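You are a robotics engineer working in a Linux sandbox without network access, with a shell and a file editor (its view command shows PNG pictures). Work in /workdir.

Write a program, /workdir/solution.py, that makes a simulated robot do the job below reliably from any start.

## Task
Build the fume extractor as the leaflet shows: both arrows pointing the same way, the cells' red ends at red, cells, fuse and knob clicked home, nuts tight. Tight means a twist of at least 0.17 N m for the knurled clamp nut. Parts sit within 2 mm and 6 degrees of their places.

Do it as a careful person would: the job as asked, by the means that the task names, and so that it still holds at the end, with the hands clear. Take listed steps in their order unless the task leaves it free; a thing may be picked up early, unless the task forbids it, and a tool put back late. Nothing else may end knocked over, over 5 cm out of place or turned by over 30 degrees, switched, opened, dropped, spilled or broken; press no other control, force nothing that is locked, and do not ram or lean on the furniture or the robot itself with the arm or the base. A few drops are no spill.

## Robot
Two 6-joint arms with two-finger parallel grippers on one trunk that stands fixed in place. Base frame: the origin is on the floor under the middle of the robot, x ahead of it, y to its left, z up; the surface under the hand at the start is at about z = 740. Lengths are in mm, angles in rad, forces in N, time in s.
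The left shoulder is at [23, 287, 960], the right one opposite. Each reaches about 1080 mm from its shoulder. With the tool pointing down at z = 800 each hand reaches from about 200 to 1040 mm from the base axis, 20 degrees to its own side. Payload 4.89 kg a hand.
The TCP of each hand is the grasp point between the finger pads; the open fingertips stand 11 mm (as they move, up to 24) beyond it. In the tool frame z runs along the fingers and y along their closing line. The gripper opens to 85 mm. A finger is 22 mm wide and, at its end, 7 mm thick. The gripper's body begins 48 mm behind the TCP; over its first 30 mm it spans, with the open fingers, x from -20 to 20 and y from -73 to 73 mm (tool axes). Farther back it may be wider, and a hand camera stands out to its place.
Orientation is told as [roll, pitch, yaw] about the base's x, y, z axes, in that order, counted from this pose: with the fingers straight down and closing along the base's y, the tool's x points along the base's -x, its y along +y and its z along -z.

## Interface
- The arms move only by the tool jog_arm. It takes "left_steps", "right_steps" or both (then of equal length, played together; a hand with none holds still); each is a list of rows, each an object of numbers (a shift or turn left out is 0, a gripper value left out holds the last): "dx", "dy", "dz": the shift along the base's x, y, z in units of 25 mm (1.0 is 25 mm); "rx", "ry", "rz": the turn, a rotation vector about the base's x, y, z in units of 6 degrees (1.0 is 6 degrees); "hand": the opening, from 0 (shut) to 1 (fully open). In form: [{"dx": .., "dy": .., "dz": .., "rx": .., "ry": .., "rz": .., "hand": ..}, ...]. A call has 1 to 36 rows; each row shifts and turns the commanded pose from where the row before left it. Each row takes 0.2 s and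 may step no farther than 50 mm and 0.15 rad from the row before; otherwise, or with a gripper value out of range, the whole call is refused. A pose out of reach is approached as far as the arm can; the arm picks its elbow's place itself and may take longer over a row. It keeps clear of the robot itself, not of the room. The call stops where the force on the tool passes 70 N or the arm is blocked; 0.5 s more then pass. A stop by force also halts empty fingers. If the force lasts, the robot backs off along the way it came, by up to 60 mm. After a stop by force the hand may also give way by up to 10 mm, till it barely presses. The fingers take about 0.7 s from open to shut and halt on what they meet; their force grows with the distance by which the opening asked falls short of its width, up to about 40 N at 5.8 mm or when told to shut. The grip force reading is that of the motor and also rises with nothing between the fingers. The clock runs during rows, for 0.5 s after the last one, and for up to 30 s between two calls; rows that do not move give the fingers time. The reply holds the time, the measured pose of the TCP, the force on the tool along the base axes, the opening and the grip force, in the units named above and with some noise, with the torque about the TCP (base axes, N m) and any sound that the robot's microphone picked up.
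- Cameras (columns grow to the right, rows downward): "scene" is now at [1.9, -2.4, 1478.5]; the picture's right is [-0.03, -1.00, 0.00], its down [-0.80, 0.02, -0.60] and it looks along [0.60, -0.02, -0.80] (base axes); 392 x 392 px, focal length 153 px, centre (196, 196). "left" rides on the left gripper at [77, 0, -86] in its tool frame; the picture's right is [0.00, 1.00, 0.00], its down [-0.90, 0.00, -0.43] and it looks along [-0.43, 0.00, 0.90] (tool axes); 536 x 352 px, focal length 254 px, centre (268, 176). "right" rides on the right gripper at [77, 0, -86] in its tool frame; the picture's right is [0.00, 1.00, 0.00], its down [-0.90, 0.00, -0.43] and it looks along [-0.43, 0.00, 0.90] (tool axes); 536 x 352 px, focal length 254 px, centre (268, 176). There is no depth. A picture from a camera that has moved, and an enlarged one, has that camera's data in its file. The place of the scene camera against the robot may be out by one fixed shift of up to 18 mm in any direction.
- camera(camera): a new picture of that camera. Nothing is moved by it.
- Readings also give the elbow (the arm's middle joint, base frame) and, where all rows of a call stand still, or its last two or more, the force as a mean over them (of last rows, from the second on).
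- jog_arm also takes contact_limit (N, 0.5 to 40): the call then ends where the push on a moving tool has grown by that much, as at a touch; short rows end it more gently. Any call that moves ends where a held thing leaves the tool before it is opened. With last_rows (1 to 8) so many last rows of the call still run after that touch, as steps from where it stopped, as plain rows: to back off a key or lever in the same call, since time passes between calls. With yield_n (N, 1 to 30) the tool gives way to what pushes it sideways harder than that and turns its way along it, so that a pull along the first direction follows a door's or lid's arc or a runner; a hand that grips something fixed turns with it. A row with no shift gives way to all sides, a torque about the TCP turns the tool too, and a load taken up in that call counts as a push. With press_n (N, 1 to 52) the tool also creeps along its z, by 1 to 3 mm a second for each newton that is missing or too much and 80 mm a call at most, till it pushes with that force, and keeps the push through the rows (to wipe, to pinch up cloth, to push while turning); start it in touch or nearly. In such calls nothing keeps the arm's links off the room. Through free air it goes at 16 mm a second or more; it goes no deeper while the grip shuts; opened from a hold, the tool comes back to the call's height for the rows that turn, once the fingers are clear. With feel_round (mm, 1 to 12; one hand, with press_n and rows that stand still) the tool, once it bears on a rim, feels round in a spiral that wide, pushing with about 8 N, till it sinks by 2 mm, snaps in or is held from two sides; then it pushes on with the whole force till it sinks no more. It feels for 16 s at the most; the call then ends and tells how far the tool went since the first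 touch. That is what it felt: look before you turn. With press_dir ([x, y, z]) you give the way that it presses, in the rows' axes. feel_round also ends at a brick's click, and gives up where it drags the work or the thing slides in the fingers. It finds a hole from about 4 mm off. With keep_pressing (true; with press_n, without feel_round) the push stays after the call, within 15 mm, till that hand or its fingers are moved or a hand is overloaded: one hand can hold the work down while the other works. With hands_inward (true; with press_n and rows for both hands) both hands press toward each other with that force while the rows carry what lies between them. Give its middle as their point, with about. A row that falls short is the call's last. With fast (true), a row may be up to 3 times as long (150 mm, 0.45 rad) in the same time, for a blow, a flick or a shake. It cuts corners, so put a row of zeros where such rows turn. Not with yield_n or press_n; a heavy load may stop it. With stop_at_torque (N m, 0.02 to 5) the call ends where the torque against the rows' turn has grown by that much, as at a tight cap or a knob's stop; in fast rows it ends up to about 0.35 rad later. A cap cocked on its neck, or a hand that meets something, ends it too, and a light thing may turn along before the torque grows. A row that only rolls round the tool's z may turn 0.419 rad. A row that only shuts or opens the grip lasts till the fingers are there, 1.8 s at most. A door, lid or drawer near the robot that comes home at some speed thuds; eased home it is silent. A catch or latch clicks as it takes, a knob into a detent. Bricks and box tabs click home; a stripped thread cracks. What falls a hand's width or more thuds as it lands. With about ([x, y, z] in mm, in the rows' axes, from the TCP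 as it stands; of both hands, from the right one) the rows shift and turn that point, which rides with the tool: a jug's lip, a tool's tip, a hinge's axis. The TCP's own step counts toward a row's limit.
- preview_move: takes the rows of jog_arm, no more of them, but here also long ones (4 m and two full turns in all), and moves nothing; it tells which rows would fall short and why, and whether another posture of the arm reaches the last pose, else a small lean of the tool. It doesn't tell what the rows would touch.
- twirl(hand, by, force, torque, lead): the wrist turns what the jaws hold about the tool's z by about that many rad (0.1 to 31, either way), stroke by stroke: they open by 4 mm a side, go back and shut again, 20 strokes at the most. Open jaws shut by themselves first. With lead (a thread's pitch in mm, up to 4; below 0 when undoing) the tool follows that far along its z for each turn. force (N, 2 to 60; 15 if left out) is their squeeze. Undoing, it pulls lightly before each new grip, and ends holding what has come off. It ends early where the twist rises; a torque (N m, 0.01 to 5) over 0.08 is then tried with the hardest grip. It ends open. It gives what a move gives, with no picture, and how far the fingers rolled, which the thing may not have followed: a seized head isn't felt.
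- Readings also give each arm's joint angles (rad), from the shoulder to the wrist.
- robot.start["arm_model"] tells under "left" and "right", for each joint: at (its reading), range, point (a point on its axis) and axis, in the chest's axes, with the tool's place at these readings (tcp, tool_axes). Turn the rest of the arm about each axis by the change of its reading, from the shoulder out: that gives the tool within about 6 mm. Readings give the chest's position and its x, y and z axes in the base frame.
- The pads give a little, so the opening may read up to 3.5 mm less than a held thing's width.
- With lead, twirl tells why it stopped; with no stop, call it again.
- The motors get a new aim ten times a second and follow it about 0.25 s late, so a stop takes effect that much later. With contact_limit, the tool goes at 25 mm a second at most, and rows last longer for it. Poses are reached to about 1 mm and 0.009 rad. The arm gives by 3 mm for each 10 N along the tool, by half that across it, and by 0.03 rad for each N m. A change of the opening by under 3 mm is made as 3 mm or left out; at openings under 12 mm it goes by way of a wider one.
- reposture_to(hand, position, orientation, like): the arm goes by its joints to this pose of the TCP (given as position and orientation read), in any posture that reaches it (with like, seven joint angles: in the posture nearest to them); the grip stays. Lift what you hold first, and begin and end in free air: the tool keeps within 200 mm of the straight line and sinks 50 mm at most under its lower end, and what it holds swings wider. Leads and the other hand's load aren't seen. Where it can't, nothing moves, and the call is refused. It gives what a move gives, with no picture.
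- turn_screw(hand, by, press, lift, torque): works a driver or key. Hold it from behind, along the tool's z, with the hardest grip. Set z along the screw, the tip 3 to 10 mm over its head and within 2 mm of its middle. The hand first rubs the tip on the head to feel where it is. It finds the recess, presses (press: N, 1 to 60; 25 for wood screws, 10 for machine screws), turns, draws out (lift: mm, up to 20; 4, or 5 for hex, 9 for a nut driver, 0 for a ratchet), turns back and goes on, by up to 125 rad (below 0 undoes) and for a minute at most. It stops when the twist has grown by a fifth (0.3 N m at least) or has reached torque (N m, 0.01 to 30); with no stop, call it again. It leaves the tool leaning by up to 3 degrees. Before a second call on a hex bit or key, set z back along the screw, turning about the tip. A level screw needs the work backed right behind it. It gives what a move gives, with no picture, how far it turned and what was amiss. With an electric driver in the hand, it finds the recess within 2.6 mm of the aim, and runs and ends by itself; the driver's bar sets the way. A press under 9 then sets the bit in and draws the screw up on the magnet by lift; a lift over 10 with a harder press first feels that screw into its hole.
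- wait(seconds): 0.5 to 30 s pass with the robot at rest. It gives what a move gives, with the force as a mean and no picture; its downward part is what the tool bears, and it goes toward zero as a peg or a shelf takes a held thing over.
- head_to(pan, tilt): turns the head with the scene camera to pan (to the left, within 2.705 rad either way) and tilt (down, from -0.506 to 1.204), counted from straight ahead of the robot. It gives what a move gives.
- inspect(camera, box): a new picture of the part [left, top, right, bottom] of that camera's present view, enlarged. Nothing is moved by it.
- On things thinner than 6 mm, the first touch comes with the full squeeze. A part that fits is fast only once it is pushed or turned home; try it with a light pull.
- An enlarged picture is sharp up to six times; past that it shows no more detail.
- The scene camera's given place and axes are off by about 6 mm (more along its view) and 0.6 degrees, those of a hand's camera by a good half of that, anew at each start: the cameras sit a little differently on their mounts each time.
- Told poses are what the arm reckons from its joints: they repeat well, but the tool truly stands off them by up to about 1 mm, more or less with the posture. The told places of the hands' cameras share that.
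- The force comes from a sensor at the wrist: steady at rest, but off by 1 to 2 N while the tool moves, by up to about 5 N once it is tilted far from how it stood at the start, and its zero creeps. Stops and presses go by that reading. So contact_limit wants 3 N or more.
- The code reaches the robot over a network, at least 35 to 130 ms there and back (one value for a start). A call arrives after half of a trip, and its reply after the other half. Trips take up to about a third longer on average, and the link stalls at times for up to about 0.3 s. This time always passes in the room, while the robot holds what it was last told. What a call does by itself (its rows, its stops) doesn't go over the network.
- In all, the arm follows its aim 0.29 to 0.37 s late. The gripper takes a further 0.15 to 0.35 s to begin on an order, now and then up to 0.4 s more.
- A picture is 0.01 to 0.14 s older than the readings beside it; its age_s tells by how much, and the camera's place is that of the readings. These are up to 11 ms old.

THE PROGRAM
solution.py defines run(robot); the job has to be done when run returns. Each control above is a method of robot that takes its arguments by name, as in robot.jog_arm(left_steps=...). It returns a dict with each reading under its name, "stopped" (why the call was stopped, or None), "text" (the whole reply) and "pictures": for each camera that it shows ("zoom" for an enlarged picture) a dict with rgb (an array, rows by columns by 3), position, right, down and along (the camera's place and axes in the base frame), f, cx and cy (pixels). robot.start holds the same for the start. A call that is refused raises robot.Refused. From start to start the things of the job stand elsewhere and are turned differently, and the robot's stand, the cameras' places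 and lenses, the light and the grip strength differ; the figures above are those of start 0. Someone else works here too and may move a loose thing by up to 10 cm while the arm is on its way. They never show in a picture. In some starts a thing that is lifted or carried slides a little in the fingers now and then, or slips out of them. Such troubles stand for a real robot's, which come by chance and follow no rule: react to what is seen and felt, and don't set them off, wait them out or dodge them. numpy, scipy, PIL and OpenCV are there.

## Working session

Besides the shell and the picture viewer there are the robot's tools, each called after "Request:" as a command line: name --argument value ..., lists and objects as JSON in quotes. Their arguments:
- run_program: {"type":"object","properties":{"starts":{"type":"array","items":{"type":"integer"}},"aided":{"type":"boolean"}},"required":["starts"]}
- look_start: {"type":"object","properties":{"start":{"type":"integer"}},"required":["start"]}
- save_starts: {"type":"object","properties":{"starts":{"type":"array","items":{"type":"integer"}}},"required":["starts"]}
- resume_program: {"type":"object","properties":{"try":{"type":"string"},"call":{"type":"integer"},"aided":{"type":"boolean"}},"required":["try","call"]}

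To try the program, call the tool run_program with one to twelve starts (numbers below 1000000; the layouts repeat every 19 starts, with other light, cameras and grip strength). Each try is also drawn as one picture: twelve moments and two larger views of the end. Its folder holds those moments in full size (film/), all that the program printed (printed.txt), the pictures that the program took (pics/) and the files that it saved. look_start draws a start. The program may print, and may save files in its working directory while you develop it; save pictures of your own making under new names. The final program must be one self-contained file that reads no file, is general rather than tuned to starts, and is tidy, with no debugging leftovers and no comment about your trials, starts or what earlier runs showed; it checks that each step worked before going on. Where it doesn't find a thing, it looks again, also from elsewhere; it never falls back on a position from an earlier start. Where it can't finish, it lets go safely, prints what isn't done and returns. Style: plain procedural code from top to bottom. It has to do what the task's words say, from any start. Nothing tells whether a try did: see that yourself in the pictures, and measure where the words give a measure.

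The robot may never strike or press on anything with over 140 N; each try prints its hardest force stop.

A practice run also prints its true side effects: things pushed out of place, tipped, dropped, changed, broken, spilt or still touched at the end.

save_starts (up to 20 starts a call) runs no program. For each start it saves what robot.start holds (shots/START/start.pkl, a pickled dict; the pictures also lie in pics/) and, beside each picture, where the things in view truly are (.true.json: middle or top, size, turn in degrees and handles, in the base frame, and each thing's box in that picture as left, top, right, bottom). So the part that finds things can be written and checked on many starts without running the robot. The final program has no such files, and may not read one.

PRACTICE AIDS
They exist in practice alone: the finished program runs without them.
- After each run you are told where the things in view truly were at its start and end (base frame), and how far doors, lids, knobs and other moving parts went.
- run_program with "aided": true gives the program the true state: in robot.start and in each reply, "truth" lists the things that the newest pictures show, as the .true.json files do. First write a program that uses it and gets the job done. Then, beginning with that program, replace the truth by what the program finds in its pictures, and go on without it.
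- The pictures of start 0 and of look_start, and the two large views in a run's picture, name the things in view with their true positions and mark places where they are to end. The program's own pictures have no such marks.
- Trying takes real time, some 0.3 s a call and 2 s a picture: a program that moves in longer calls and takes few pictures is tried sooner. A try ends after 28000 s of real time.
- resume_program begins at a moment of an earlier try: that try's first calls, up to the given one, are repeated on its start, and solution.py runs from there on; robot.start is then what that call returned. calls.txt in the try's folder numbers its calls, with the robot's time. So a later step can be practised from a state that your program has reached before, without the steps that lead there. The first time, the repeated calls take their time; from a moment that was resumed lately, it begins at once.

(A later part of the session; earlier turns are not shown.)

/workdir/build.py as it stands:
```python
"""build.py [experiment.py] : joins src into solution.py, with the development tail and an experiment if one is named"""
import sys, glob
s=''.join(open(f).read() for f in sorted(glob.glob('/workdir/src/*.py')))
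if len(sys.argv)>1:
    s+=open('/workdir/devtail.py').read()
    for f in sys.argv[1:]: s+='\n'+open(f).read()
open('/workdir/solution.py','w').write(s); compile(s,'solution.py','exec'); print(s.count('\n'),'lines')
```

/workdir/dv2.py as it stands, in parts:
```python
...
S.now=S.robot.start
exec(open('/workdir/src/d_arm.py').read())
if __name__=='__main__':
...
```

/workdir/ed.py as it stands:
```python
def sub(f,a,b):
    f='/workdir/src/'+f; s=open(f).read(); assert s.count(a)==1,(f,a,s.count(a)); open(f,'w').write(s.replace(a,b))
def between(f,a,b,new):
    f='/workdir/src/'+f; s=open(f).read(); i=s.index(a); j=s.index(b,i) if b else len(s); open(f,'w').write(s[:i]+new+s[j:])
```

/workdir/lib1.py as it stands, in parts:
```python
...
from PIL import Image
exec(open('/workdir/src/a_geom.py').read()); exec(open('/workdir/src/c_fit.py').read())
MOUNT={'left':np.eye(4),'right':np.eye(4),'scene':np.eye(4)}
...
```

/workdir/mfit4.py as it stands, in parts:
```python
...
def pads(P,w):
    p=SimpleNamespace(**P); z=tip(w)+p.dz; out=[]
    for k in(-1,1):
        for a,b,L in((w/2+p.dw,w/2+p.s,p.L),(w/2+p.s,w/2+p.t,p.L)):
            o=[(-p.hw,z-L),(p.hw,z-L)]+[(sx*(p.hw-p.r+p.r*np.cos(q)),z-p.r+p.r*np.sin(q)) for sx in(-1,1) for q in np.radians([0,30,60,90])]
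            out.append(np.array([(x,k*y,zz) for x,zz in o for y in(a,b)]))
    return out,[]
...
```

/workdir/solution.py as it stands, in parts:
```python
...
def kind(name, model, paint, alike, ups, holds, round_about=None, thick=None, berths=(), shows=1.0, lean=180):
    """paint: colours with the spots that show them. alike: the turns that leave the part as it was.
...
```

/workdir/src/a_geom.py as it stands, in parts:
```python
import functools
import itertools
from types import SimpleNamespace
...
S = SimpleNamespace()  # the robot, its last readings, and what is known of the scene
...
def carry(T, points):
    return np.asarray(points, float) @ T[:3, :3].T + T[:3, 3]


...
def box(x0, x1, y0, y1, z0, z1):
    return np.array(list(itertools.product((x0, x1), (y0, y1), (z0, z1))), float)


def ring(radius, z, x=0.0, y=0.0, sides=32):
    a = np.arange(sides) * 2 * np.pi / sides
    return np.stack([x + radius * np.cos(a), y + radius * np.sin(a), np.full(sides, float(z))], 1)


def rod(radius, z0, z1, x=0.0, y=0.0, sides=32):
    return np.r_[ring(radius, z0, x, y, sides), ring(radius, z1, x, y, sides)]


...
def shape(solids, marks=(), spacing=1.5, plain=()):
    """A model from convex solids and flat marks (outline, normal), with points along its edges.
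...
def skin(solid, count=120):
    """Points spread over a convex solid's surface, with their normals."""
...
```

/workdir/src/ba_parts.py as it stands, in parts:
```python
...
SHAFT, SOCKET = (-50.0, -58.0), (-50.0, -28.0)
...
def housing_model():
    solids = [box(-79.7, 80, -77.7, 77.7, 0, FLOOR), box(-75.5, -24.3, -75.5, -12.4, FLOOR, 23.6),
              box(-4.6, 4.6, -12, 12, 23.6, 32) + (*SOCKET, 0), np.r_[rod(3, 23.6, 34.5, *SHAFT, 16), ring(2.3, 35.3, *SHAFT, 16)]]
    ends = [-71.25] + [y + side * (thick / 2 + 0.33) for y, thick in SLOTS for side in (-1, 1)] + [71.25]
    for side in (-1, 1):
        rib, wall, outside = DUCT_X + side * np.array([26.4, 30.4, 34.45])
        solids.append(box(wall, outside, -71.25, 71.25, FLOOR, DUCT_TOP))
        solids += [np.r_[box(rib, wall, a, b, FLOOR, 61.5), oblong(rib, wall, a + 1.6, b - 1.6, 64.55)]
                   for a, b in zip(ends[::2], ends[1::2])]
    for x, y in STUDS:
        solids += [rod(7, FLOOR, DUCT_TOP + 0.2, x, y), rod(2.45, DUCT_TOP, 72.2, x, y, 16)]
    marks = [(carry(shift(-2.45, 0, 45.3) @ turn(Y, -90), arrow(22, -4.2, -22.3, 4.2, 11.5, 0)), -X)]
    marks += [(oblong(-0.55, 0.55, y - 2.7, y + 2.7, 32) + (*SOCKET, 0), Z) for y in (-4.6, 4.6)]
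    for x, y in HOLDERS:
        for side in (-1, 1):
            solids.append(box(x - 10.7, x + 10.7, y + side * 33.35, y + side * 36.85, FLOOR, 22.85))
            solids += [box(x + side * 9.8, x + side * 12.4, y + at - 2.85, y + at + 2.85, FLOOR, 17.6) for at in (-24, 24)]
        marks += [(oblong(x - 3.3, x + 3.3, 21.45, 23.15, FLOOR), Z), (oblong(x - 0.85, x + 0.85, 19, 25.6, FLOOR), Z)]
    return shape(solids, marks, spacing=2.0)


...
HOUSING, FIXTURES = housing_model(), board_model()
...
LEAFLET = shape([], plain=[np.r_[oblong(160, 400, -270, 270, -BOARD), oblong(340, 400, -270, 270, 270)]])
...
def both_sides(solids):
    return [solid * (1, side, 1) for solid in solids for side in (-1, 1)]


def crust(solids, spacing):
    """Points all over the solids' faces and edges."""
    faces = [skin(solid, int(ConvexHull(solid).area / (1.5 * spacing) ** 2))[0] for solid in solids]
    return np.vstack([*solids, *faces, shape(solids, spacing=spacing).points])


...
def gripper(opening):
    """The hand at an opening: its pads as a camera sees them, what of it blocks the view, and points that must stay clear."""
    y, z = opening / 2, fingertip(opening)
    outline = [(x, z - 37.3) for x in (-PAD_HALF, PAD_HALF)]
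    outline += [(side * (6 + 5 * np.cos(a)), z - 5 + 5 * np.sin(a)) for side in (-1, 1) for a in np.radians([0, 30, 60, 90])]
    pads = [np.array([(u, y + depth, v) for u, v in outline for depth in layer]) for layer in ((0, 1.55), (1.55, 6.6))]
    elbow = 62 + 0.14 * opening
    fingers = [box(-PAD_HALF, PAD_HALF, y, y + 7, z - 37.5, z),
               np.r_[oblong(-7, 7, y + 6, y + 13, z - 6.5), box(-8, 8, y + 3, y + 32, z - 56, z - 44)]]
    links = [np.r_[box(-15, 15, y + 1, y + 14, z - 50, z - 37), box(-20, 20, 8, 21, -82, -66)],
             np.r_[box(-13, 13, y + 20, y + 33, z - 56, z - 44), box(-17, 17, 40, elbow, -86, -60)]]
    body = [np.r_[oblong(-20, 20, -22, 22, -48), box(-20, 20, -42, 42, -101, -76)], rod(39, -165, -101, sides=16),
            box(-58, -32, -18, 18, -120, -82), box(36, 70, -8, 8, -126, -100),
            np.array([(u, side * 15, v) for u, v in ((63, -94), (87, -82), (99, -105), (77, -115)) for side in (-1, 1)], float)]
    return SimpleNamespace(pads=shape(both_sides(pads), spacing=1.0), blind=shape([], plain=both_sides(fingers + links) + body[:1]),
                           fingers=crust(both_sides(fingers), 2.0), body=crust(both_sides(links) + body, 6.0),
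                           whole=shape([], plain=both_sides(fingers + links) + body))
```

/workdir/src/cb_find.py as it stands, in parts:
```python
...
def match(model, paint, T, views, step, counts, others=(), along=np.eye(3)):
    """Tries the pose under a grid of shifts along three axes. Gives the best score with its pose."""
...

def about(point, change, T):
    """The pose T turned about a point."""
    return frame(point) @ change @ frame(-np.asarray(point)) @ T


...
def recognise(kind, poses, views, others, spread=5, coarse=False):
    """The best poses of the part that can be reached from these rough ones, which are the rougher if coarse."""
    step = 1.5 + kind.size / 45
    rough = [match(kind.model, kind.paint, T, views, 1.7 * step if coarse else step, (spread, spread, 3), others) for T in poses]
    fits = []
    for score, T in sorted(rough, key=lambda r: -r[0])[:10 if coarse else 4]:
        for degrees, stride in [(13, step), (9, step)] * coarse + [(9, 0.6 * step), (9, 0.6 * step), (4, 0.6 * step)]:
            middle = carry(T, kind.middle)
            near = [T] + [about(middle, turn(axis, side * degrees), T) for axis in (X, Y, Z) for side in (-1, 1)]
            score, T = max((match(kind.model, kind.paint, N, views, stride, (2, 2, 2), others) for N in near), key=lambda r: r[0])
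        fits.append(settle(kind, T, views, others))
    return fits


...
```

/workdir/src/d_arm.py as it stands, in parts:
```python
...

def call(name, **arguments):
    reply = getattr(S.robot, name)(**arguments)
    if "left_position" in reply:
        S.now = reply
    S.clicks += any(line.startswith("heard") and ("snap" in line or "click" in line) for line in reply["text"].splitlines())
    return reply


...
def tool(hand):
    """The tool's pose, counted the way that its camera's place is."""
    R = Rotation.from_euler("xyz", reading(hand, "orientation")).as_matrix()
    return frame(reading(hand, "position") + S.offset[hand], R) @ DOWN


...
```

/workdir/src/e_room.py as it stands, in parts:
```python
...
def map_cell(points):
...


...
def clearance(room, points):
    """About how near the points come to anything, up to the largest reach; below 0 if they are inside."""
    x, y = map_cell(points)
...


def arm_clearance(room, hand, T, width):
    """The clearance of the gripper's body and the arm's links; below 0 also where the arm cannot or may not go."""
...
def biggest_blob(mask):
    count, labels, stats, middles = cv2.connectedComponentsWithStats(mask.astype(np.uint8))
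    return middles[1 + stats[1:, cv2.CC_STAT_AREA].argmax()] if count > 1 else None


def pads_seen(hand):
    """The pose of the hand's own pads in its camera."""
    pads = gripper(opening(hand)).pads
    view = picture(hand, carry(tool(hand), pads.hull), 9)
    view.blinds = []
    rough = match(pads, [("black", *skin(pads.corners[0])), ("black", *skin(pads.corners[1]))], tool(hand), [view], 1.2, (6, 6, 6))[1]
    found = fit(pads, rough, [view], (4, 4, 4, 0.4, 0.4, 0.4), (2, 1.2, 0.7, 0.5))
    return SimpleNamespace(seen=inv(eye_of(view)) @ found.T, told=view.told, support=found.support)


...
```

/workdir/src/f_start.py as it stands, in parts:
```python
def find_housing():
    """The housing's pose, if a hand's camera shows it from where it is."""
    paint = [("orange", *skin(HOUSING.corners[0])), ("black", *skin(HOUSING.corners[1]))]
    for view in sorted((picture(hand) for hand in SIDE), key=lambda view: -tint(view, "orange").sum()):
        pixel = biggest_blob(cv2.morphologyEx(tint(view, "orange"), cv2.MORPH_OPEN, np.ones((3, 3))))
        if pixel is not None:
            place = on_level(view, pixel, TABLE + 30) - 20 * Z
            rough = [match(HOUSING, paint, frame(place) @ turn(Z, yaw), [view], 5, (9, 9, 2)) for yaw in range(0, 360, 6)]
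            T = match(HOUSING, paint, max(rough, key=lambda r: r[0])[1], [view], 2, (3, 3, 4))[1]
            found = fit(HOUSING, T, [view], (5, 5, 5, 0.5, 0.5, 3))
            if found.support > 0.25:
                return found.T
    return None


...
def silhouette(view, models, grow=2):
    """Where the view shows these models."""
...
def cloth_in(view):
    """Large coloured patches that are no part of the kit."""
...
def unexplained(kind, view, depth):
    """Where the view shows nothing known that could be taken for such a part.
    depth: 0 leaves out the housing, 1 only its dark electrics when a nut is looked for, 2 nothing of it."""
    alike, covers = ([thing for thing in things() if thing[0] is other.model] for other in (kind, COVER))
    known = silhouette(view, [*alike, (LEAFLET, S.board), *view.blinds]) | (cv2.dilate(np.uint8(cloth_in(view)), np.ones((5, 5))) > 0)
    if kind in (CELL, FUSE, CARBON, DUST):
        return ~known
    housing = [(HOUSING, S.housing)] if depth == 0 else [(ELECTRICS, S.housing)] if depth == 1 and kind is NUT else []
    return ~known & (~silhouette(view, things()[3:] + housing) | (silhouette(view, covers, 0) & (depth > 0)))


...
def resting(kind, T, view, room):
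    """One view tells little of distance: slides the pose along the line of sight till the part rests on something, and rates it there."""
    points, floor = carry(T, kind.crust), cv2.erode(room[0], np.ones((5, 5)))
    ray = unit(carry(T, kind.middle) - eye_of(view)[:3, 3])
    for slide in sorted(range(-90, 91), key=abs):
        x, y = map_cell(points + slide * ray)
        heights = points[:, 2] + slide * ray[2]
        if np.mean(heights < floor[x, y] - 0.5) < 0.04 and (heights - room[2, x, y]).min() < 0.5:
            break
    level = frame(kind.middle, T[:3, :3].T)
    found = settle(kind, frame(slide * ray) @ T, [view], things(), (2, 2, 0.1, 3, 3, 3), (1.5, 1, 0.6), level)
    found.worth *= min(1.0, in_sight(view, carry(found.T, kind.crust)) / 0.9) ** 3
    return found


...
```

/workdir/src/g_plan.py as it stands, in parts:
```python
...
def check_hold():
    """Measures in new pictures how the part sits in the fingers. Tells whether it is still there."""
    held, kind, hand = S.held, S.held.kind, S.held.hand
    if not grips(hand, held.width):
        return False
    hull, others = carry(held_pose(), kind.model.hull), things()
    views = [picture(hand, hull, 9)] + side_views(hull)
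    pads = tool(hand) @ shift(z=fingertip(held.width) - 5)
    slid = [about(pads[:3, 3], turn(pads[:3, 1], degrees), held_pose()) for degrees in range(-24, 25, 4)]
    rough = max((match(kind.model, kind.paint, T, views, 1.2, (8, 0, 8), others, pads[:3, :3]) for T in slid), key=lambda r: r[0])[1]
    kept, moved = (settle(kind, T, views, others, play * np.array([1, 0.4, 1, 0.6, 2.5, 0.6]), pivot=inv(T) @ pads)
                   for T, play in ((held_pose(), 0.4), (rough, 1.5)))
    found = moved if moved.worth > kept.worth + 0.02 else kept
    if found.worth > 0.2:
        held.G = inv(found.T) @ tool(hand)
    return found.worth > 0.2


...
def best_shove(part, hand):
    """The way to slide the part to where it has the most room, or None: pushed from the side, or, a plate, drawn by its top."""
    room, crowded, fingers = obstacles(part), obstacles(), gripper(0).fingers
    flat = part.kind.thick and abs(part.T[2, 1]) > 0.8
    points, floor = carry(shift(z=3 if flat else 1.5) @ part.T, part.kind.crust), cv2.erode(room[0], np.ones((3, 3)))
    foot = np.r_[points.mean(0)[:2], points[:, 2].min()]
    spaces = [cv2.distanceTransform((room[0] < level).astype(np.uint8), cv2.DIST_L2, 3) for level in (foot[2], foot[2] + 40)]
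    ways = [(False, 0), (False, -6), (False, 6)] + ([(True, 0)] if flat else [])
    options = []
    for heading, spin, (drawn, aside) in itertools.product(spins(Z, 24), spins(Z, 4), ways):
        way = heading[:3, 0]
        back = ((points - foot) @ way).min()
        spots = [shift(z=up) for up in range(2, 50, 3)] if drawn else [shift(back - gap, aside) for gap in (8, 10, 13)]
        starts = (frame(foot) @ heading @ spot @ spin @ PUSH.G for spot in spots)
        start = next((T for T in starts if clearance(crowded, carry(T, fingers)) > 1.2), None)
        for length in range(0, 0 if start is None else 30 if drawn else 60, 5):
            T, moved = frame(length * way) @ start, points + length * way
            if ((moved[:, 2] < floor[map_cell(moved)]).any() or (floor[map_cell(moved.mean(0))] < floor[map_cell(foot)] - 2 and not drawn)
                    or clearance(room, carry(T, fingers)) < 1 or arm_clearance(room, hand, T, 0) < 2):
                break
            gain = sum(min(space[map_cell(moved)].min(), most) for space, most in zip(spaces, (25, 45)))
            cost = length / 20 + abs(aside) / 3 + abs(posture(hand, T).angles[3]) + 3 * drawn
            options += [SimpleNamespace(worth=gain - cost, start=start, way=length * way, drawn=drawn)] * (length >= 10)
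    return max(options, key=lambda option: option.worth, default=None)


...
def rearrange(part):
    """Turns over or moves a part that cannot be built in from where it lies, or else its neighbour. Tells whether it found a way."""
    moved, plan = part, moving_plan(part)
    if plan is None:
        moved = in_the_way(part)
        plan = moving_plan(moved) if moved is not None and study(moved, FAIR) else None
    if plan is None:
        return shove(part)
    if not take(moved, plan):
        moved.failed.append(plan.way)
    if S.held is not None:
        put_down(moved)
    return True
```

```bash
cd /workdir && cat > /tmp/e1.py <<'E'
exec(open('/workdir/ed.py').read())
sub('a_geom.py','import functools\n','''"""Builds the fume extractor in the leaflet's order.

The hands' cameras are first trued on the housing. Then each part is found by fitting its model to pictures, taken
with a hold that suits its seat, measured in the fingers, lowered by feel, fastened, and looked at before the next."""

import functools
''')
sub('ba_parts.py','''              box(-4.6, 4.6, -12, 12, 23.6, 32) + (*SOCKET, 0), np.r_[rod(3, 23.6, 34.5, *SHAFT, 16), ring(2.3, 35.3, *SHAFT, 16)]]''',
'''              box(-4.6, 4.6, -12, 12, 23.6, 32) + (*SOCKET, 0),
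              np.r_[rod(3, 23.6, 34.5, *SHAFT, 16), ring(2.3, 35.3, *SHAFT, 16)]]''')
between('ba_parts.py','    return SimpleNamespace(pads=',None,'''    return SimpleNamespace(pads=shape(both_sides(pads), spacing=1.0),
                           blind=shape([], plain=both_sides(fingers + links) + body[:1]),
                           whole=shape([], plain=both_sides(fingers + links) + body),
                           fingers=crust(both_sides(fingers), 2.0), body=crust(both_sides(links) + body, 6.0))
''')
sub('e_room.py','''    rough = match(pads, [("black", *skin(pads.corners[0])), ("black", *skin(pads.corners[1]))], tool(hand), [view], 1.2, (6, 6, 6))[1]
''','''    paint = [("black", *skin(solid)) for solid in pads.corners[:2]]
    rough = match(pads, paint, tool(hand), [view], 1.2, (6, 6, 6))[1]
''')
sub('e_room.py','count, labels, stats, middles =','count, _, stats, middles =')
sub('f_start.py','''    known = silhouette(view, [*alike, (LEAFLET, S.board), *view.blinds]) | (cv2.dilate(np.uint8(cloth_in(view)), np.ones((5, 5))) > 0)
''','''    cloth = cv2.dilate(np.uint8(cloth_in(view)), np.ones((5, 5))) > 0
    known = silhouette(view, [*alike, (LEAFLET, S.board), *view.blinds]) | cloth
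''')
sub('f_start.py','''    """One view tells little of distance: slides the pose along the line of sight till the part rests on something, and rates it there."""''',
'''    """Slides the pose along the line of sight till the part rests on something, and rates it there."""''')
sub('g_plan.py','''    rough = max((match(kind.model, kind.paint, T, views, 1.2, (8, 0, 8), others, pads[:3, :3]) for T in slid), key=lambda r: r[0])[1]
''','''    rough = best_match(match(kind.model, kind.paint, T, views, 1.2, (8, 0, 8), others, pads[:3, :3]) for T in slid)
''')
sub('cb_find.py','''def about(point, change, T):''','''def best_match(matches):
    return max(matches, key=lambda scored: scored[0])[1]


def about(point, change, T):''')
sub('cb_find.py','''    for score, T in sorted(rough, key=lambda r: -r[0])[:10 if coarse else 4]:''','''    for _, T in sorted(rough, key=lambda scored: -scored[0])[:10 if coarse else 4]:''')
sub('cb_find.py','''            score, T = max((match(kind.model, kind.paint, N, views, stride, (2, 2, 2), others) for N in near), key=lambda r: r[0])''',
'''            T = best_match(match(kind.model, kind.paint, N, views, stride, (2, 2, 2), others) for N in near)''')
sub('f_start.py','''            T = match(HOUSING, paint, max(rough, key=lambda r: r[0])[1], [view], 2, (3, 3, 4))[1]''','''            T = match(HOUSING, paint, best_match(rough), [view], 2, (3, 3, 4))[1]''')
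sub('g_plan.py','''            if ((moved[:, 2] < floor[map_cell(moved)]).any() or (floor[map_cell(moved.mean(0))] < floor[map_cell(foot)] - 2 and not drawn)
                    or clearance(room, carry(T, fingers)) < 1 or arm_clearance(room, hand, T, 0) < 2):
''','''            blocked = (moved[:, 2] < floor[map_cell(moved)]).any()
            falls = floor[map_cell(moved.mean(0))] < floor[map_cell(foot)] - 2 and not drawn
            if blocked or falls or clearance(room, carry(T, fingers)) < 1 or arm_clearance(room, hand, T, 0) < 2:
''')
sub('g_plan.py','''    """Turns over or moves a part that cannot be built in from where it lies, or else its neighbour. Tells whether it found a way."""''',
'''    """Turns over or moves a part that cannot be built in as it lies, or else its neighbour. Tells whether it found a way."""''')
sub('d_arm.py','''def call(name, **arguments):
    reply = getattr(S.robot, name)(**arguments)
''','''def call(name, **arguments):
    """Makes a call and notes its readings and clicks. One that is refused counts as stopped."""
    try:
        reply = getattr(S.robot, name)(**arguments)
    except S.robot.Refused as refusal:
        return {"stopped": f"refused: {refusal}"}
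''')
E
python3 /tmp/e1.py && python3 build.py && python3 unused.py && grep -rl -i refused runs/*/printed.txt runs/*/log.txt 2>/dev/null | head; grep -n "^def" solution.py | wc -l
```

```text
1773 lines
unused []
dups []
long lines []
[]
runs/003_start0/printed.txt
155
```

```bash
cd /workdir && echo "_N.most = 14" > x0.py && python3 build.py x0.py
```

```text
1865 lines
```

Request:
run_program --starts '[56,72,64,60,69,65]'

```text
start 56: the program ran to its end; ended at 1235 s after 653 calls; force stops 0; side effects: none; picture: runs/024_start56/film.png
truly, at the start (base frame, mm): wire guard middle [643.0, 255.0, 780.0], turned 0.0 degrees; dust filter middle [745.0, 255.0, 780.0], turned 0.0 degrees; pleated filter middle [835.0, 255.0, 780.0], turned 0.0 degrees; carbon filter middle [599.0, 255.0, 780.0], turned 0.0 degrees; fan insert middle [843.0, 88.0, 780.0], turned 172.0 degrees; wire guard middle [789.0, 255.0, 780.0], turned 0.0 degrees; duct cover middle [792.0, -92.0, 771.0], turned 66.0 degrees; lithium cell middle [685.0, -65.0, 763.0], turned -90.0 degrees; knurled clamp nut middle [521.0, -53.0, 748.0], turned -100.0 degrees; lithium cell middle [645.0, -65.0, 763.0], turned -90.0 degrees; knurled clamp nut middle [562.0, -124.0, 749.0], turned 174.0 degrees; flat fuse middle [599.0, 55.0, 761.0], turned -90.0 degrees; speed control knob middle [532.0, -1.0, 748.0], turned 47.0 degrees; yellow towel middle [711.0, 481.0, 762.0], its own corners [[763.0, 592.0, 747.0], [667.0, 580.0, 741.0], [650.0, 523.0, 749.0], [789.0, 389.0, 741.0]], 20% lying open; extractor housing middle [723.0, 95.0, 787.0], turned -90.0 degrees; extractor kit board middle [721.0, 95.0, 752.0], turned -90.0 degrees
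truly, at the end (base frame, mm): wire guard middle [756.0, 159.0, 785.0], turned 90.0 degrees; dust filter middle [756.0, 140.0, 785.0], turned 90.0 degrees; pleated filter middle [755.0, 117.0, 785.0], turned 90.0 degrees; carbon filter middle [755.0, 91.0, 785.0], turned 90.0 degrees; fan insert middle [756.0, 60.0, 785.0], turned -90.0 degrees; wire guard middle [756.0, 32.0, 785.0], turned 90.0 degrees; duct cover middle [756.0, 95.0, 829.0], turned 90.0 degrees; lithium cell middle [696.0, 132.0, 768.0], turned -91.0 degrees; knurled clamp nut middle [716.0, 38.0, 828.0], turned -6.0 degrees; lithium cell middle [663.0, 132.0, 768.0], turned -90.0 degrees; knurled clamp nut middle [795.0, 153.0, 828.0], turned 43.0 degrees; flat fuse middle [674.0, 68.0, 786.0], turned -90.0 degrees; speed control knob middle [674.0, 38.0, 784.0], turned 84.0 degrees; yellow towel middle [711.0, 481.0, 762.0], its own corners [[763.0, 592.0, 747.0], [667.0, 580.0, 741.0], [650.0, 523.0, 749.0], [789.0, 389.0, 741.0]], 20% lying open; teal t-shirt middle [668.0, -479.0, 786.0], its own corners (two of the hem, then the upper outer ends) [[569.0, -436.0, 742.0], [601.0, -455.0, 741.0], [571.0, -519.0, 770.0], [571.0, -504.0, 744.0]], the middle of its top edge [726.0, -500.0, 818.0], 12% lying open
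The fume extractor is built.
t 1235 real 1110 notes survey(fan) fasten(cell)

start 72: the program ran to its end; ended at 1228 s after 645 calls; force stops 0; side effects: none; picture: runs/024_start72/film.png
truly, at the start (base frame, mm): wire guard middle [543.0, 55.0, 780.0], turned 0.0 degrees; dust filter middle [645.0, 55.0, 780.0], turned 0.0 degrees; pleated filter middle [735.0, 55.0, 780.0], turned 0.0 degrees; carbon filter middle [499.0, 55.0, 780.0], turned 0.0 degrees; fan insert middle [593.0, 55.0, 780.0], turned 0.0 degrees; wire guard middle [689.0, 55.0, 780.0], turned 0.0 degrees; duct cover middle [689.0, -265.0, 771.0], turned 0.0 degrees; lithium cell middle [585.0, -265.0, 763.0], turned -90.0 degrees; lithium cell middle [545.0, -265.0, 763.0], turned -90.0 degrees; flat fuse middle [423.0, -165.0, 742.0], turned 156.0 degrees; speed control knob middle [449.0, -211.0, 748.0], turned 115.0 degrees; yellow towel middle [611.0, 281.0, 762.0], its own corners [[663.0, 392.0, 747.0], [567.0, 380.0, 741.0], [550.0, 323.0, 749.0], [689.0, 189.0, 741.0]], 20% lying open; extractor housing middle [623.0, -105.0, 787.0], turned -90.0 degrees; extractor kit board middle [621.0, -105.0, 752.0], turned -90.0 degrees; teal t-shirt middle [568.0, -679.0, 786.0], its own corners (two of the hem, then the upper outer ends) [[469.0, -636.0, 742.0], [501.0, -655.0, 741.0], [471.0, -719.0, 770.0], [471.0, -704.0, 744.0]], the middle of its top edge [626.0, -700.0, 818.0], 12% lying open; extractor leaflet middle [895.0, -112.0, 873.0], turned -91.0 degrees
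truly, at the end (base frame, mm): wire guard middle [655.0, -41.0, 785.0], turned 90.0 degrees; dust filter middle [655.0, -59.0, 785.0], turned 90.0 degrees; pleated filter middle [655.0, -83.0, 785.0], turned 90.0 degrees; carbon filter middle [655.0, -109.0, 785.0], turned 90.0 degrees; fan insert middle [655.0, -140.0, 785.0], turned -90.0 degrees; wire guard middle [655.0, -168.0, 785.0], turned 90.0 degrees; duct cover middle [655.0, -105.0, 829.0], turned 90.0 degrees; lithium cell middle [595.0, -69.0, 768.0], turned -90.0 degrees; knurled clamp nut middle [615.0, -163.0, 828.0], turned 29.0 degrees; lithium cell middle [562.0, -69.0, 768.0], turned -90.0 degrees; knurled clamp nut middle [694.0, -47.0, 828.0], turned 146.0 degrees; flat fuse middle [573.0, -133.0, 786.0], turned 90.0 degrees; speed control knob middle [573.0, -163.0, 784.0], turned 158.0 degrees; yellow towel middle [611.0, 281.0, 762.0], its own corners [[663.0, 392.0, 747.0], [567.0, 380.0, 741.0], [550.0, 323.0, 749.0], [689.0, 189.0, 741.0]], 20% lying open; teal t-shirt middle [568.0, -679.0, 786.0], its own corners (two of the hem, then the upper outer ends) [[469.0, -636.0, 742.0], [501.0, -655.0, 741.0], [471.0, -719.0, 770.0], [471.0, -704.0, 744.0]], the middle of its top edge [626.0, -700.0, 818.0], 12% lying open
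The fume extractor is built.
t 1228 real 1180 notes survey(fan) take(wire guard) put_down(wire guard) fasten(cell) fasten(fuse) fasten(knob)

start 64: the program ran to its end; ended at 1324 s after 695 calls; force stops 0; side effects: none; picture: runs/024_start64/film.png
truly, at the start (base frame, mm): wire guard middle [593.0, 205.0, 780.0], turned 0.0 degrees; dust filter middle [695.0, 205.0, 780.0], turned 0.0 degrees; pleated filter middle [785.0, 205.0, 780.0], turned 0.0 degrees; carbon filter middle [549.0, 205.0, 780.0], turned 0.0 degrees; fan insert middle [643.0, 205.0, 780.0], turned 0.0 degrees; wire guard middle [739.0, 205.0, 780.0], turned 0.0 degrees; duct cover middle [739.0, -115.0, 771.0], turned 0.0 degrees; lithium cell middle [635.0, -115.0, 763.0], turned -90.0 degrees; knurled clamp nut middle [500.0, -98.0, 748.0], turned 120.0 degrees; lithium cell middle [595.0, -115.0, 763.0], turned -90.0 degrees; knurled clamp nut middle [501.0, -176.0, 748.0], turned -64.0 degrees; flat fuse middle [467.0, 135.0, 742.0], turned 17.0 degrees; speed control knob middle [536.0, -35.0, 758.0], turned 6.0 degrees; yellow towel middle [661.0, 431.0, 762.0], its own corners [[713.0, 542.0, 747.0], [617.0, 530.0, 741.0], [600.0, 473.0, 749.0], [739.0, 339.0, 741.0]], 20% lying open; extractor housing middle [673.0, 45.0, 787.0], turned -90.0 degrees; extractor kit board middle [671.0, 45.0, 752.0], turned -90.0 degrees
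truly, at the end (base frame, mm): wire guard middle [705.0, 109.0, 785.0], turned 90.0 degrees; dust filter middle [705.0, 91.0, 785.0], turned 90.0 degrees; fan insert middle [705.0, 10.0, 785.0], turned -90.0 degrees; wire guard middle [705.0, -18.0, 785.0], turned 90.0 degrees; duct cover middle [704.0, 45.0, 829.0], turned 90.0 degrees; lithium cell middle [645.0, 81.0, 768.0], turned -90.0 degrees; knurled clamp nut middle [665.0, -13.0, 828.0], turned -168.0 degrees; lithium cell middle [612.0, 82.0, 768.0], turned -90.0 degrees; knurled clamp nut middle [745.0, 103.0, 828.0], turned 40.0 degrees; flat fuse middle [623.0, 17.0, 786.0], turned 90.0 degrees; speed control knob middle [623.0, -13.0, 784.0], turned 41.0 degrees; yellow towel middle [661.0, 431.0, 762.0], its own corners [[713.0, 542.0, 747.0], [617.0, 530.0, 741.0], [600.0, 473.0, 749.0], [739.0, 339.0, 741.0]], 20% lying open; teal t-shirt middle [618.0, -529.0, 786.0], its own corners (two of the hem, then the upper outer ends) [[519.0, -486.0, 742.0], [551.0, -505.0, 741.0], [521.0, -569.0, 770.0], [521.0, -554.0, 744.0]], the middle of its top edge [676.0, -550.0, 818.0], 12% lying open
The fume extractor is built.
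t 1324 real 1378 notes survey(fan) fasten(cell) fasten(fuse) fasten(knob) take(nut) study(nut) survey(nut)

start 60: the program ran to its end; ended at 1262 s after 654 calls; force stops 0; side effects: none; picture: runs/024_start60/film.png
truly, at the start (base frame, mm): wire guard middle [643.0, 155.0, 780.0], turned 0.0 degrees; dust filter middle [745.0, 155.0, 780.0], turned 0.0 degrees; pleated filter middle [835.0, 155.0, 780.0], turned 0.0 degrees; carbon filter middle [599.0, 155.0, 780.0], turned 0.0 degrees; fan insert middle [836.0, 62.0, 780.0], turned -12.0 degrees; wire guard middle [789.0, 155.0, 780.0], turned 0.0 degrees; duct cover middle [781.0, -215.0, 767.0], turned 98.0 degrees; lithium cell middle [685.0, -165.0, 763.0], turned -90.0 degrees; knurled clamp nut middle [599.0, -145.0, 758.0], turned -90.0 degrees; lithium cell middle [645.0, -165.0, 763.0], turned -90.0 degrees; knurled clamp nut middle [507.0, -199.0, 748.0], turned -102.0 degrees; flat fuse middle [573.0, -33.0, 752.0], turned 115.0 degrees; speed control knob middle [520.0, -51.0, 748.0], turned 112.0 degrees; extractor housing middle [723.0, -5.0, 787.0], turned -90.0 degrees; yellow towel middle [711.0, 381.0, 762.0], its own corners [[763.0, 492.0, 747.0], [667.0, 480.0, 741.0], [650.0, 423.0, 749.0], [789.0, 289.0, 741.0]], 20% lying open; extractor kit board middle [721.0, -5.0, 752.0], turned -90.0 degrees
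truly, at the end (base frame, mm): wire guard middle [756.0, 59.0, 785.0], turned 90.0 degrees; dust filter middle [756.0, 40.0, 785.0], turned 90.0 degrees; pleated filter middle [756.0, 17.0, 785.0], turned 90.0 degrees; carbon filter middle [756.0, -9.0, 785.0], turned 90.0 degrees; fan insert middle [756.0, -40.0, 785.0], turned -90.0 degrees; wire guard middle [756.0, -68.0, 785.0], turned 90.0 degrees; duct cover middle [755.0, -5.0, 829.0], turned -90.0 degrees; lithium cell middle [695.0, 32.0, 768.0], turned -90.0 degrees; knurled clamp nut middle [716.0, -62.0, 828.0], turned 19.0 degrees; lithium cell middle [662.0, 32.0, 768.0], turned -90.0 degrees; knurled clamp nut middle [795.0, 54.0, 828.0], turned 37.0 degrees; flat fuse middle [673.0, -32.0, 786.0], turned 91.0 degrees; speed control knob middle [673.0, -62.0, 784.0], turned 150.0 degrees; teal t-shirt middle [668.0, -579.0, 786.0], its own corners (two of the hem, then the upper outer ends) [[569.0, -536.0, 742.0], [601.0, -555.0, 741.0], [571.0, -619.0, 770.0], [571.0, -604.0, 744.0]], the middle of its top edge [726.0, -600.0, 818.0], 12% lying open; yellow towel middle [711.0, 381.0, 762.0], its own corners [[763.0, 492.0, 747.0], [667.0, 480.0, 741.0], [650.0, 423.0, 749.0], [789.0, 289.0, 741.0]], 20% lying open
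The fume extractor is built.
t 1262 real 1220 notes survey(fan) fasten(cell) fasten(fuse)

start 69: the program ran to its end; ended at 1447 s after 766 calls; force stops 0; side effects: none; picture: runs/024_start69/film.png
truly, at the start (base frame, mm): wire guard middle [693.0, 155.0, 780.0], turned 0.0 degrees; dust filter middle [795.0, 155.0, 780.0], turned 0.0 degrees; pleated filter middle [885.0, 155.0, 780.0], turned 0.0 degrees; carbon filter middle [649.0, 155.0, 780.0], turned 0.0 degrees; fan insert middle [743.0, 155.0, 780.0], turned 0.0 degrees; wire guard middle [839.0, 155.0, 780.0], turned 0.0 degrees; duct cover middle [839.0, -165.0, 771.0], turned 0.0 degrees; lithium cell middle [735.0, -165.0, 763.0], turned -90.0 degrees; knurled clamp nut middle [573.0, -149.0, 748.0], turned 45.0 degrees; lithium cell middle [695.0, -165.0, 763.0], turned -90.0 degrees; knurled clamp nut middle [580.0, -215.0, 748.0], turned -66.0 degrees; flat fuse middle [669.0, -62.0, 752.0], turned 86.0 degrees; speed control knob middle [642.0, -109.0, 758.0], turned -80.0 degrees; extractor housing middle [773.0, -5.0, 787.0], turned -90.0 degrees; extractor kit board middle [771.0, -5.0, 752.0], turned -90.0 degrees; yellow towel middle [761.0, 381.0, 762.0], its own corners [[813.0, 492.0, 747.0], [717.0, 480.0, 741.0], [700.0, 423.0, 749.0], [839.0, 289.0, 741.0]], 20% lying open
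truly, at the end (base frame, mm): wire guard middle [805.0, 59.0, 785.0], turned 90.0 degrees; dust filter middle [805.0, 40.0, 785.0], turned 90.0 degrees; pleated filter middle [805.0, 17.0, 785.0], turned 90.0 degrees; carbon filter middle [805.0, -9.0, 785.0], turned 90.0 degrees; fan insert middle [805.0, -40.0, 785.0], turned -90.0 degrees; wire guard middle [805.0, -68.0, 785.0], turned 90.0 degrees; duct cover middle [805.0, -4.0, 829.0], turned 90.0 degrees; lithium cell middle [745.0, 32.0, 768.0], turned -90.0 degrees; knurled clamp nut middle [765.0, -62.0, 828.0], turned 176.0 degrees; lithium cell middle [712.0, 32.0, 768.0], turned -90.0 degrees; knurled clamp nut middle [844.0, 54.0, 828.0], turned 62.0 degrees; flat fuse middle [723.0, -32.0, 786.0], turned 90.0 degrees; speed control knob middle [723.0, -62.0, 784.0], turned -42.0 degrees; teal t-shirt middle [718.0, -579.0, 786.0], its own corners (two of the hem, then the upper outer ends) [[619.0, -536.0, 742.0], [651.0, -555.0, 741.0], [621.0, -619.0, 770.0], [621.0, -604.0, 744.0]], the middle of its top edge [776.0, -600.0, 818.0], 12% lying open; yellow towel middle [761.0, 381.0, 762.0], its own corners [[813.0, 492.0, 747.0], [717.0, 480.0, 741.0], [700.0, 423.0, 749.0], [839.0, 289.0, 741.0]], 20% lying open
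The fume extractor is built.
t 1447 real 1309 notes survey(fan) fasten(cell) take(fuse) rearrange(fuse) study(fuse) survey(fuse) put_down(fuse) rearrange(fuse) fasten(fuse)

start 65: the program ran to its end; ended at 1679 s after 847 calls; force stops 0; side effects: none; picture: runs/024_start65/film.png
truly, at the start (base frame, mm): wire guard middle [593.0, 105.0, 780.0], turned 0.0 degrees; dust filter middle [695.0, 105.0, 780.0], turned 0.0 degrees; pleated filter middle [785.0, 105.0, 780.0], turned 0.0 degrees; carbon filter middle [549.0, 105.0, 780.0], turned 0.0 degrees; fan insert middle [643.0, 105.0, 780.0], turned 0.0 degrees; wire guard middle [739.0, 105.0, 780.0], turned 0.0 degrees; duct cover middle [739.0, -215.0, 771.0], turned 0.0 degrees; lithium cell middle [635.0, -215.0, 763.0], turned -90.0 degrees; knurled clamp nut middle [457.0, -220.0, 748.0], turned 129.0 degrees; lithium cell middle [595.0, -215.0, 763.0], turned -90.0 degrees; knurled clamp nut middle [550.0, -320.0, 748.0], turned 16.0 degrees; flat fuse middle [530.0, -92.0, 752.0], turned 92.0 degrees; speed control knob middle [500.0, -113.0, 748.0], turned -35.0 degrees; extractor housing middle [673.0, -55.0, 787.0], turned -90.0 degrees; extractor kit board middle [671.0, -55.0, 752.0], turned -90.0 degrees; yellow towel middle [661.0, 331.0, 762.0], its own corners [[713.0, 442.0, 747.0], [617.0, 430.0, 741.0], [600.0, 373.0, 749.0], [739.0, 239.0, 741.0]], 20% lying open
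truly, at the end (base frame, mm): wire guard middle [644.0, 22.0, 789.0], turned 110.0 degrees; dust filter middle [650.0, 5.0, 789.0], turned 110.0 degrees; fan insert middle [678.0, -71.0, 787.0], turned -70.0 degrees; wire guard middle [688.0, -97.0, 786.0], turned 110.0 degrees; duct cover middle [666.0, -38.0, 832.0], turned 110.0 degrees; lithium cell middle [596.0, -24.0, 773.0], turned -70.0 degrees; knurled clamp nut middle [649.0, -106.0, 830.0], turned -103.0 degrees; lithium cell middle [565.0, -35.0, 773.0], turned -70.0 degrees; knurled clamp nut middle [683.0, 30.0, 836.0], turned 71.0 degrees; flat fuse middle [598.0, -92.0, 789.0], turned 111.0 degrees; speed control knob middle [608.0, -120.0, 786.0], turned 44.0 degrees; yellow towel middle [661.0, 331.0, 762.0], its own corners [[713.0, 442.0, 747.0], [617.0, 430.0, 741.0], [600.0, 373.0, 749.0], [739.0, 239.0, 741.0]], 20% lying open; teal t-shirt middle [618.0, -629.0, 786.0], its own corners (two of the hem, then the upper outer ends) [[519.0, -586.0, 742.0], [551.0, -605.0, 741.0], [521.0, -669.0, 770.0], [521.0, -654.0, 744.0]], the middle of its top edge [676.0, -650.0, 818.0], 12% lying open
Not done: far nut.
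t 1678 real 1674 notes survey(fan) fasten(cell) fasten(fuse) fasten(knob) put_in(nut) put_down(nut) study(nut) survey(nut) study(nut) survey(nut) study(nut) survey(nut) study(nut) survey(nut) study(nut) survey(nut) study(nut) survey(nut) study(nut)
```

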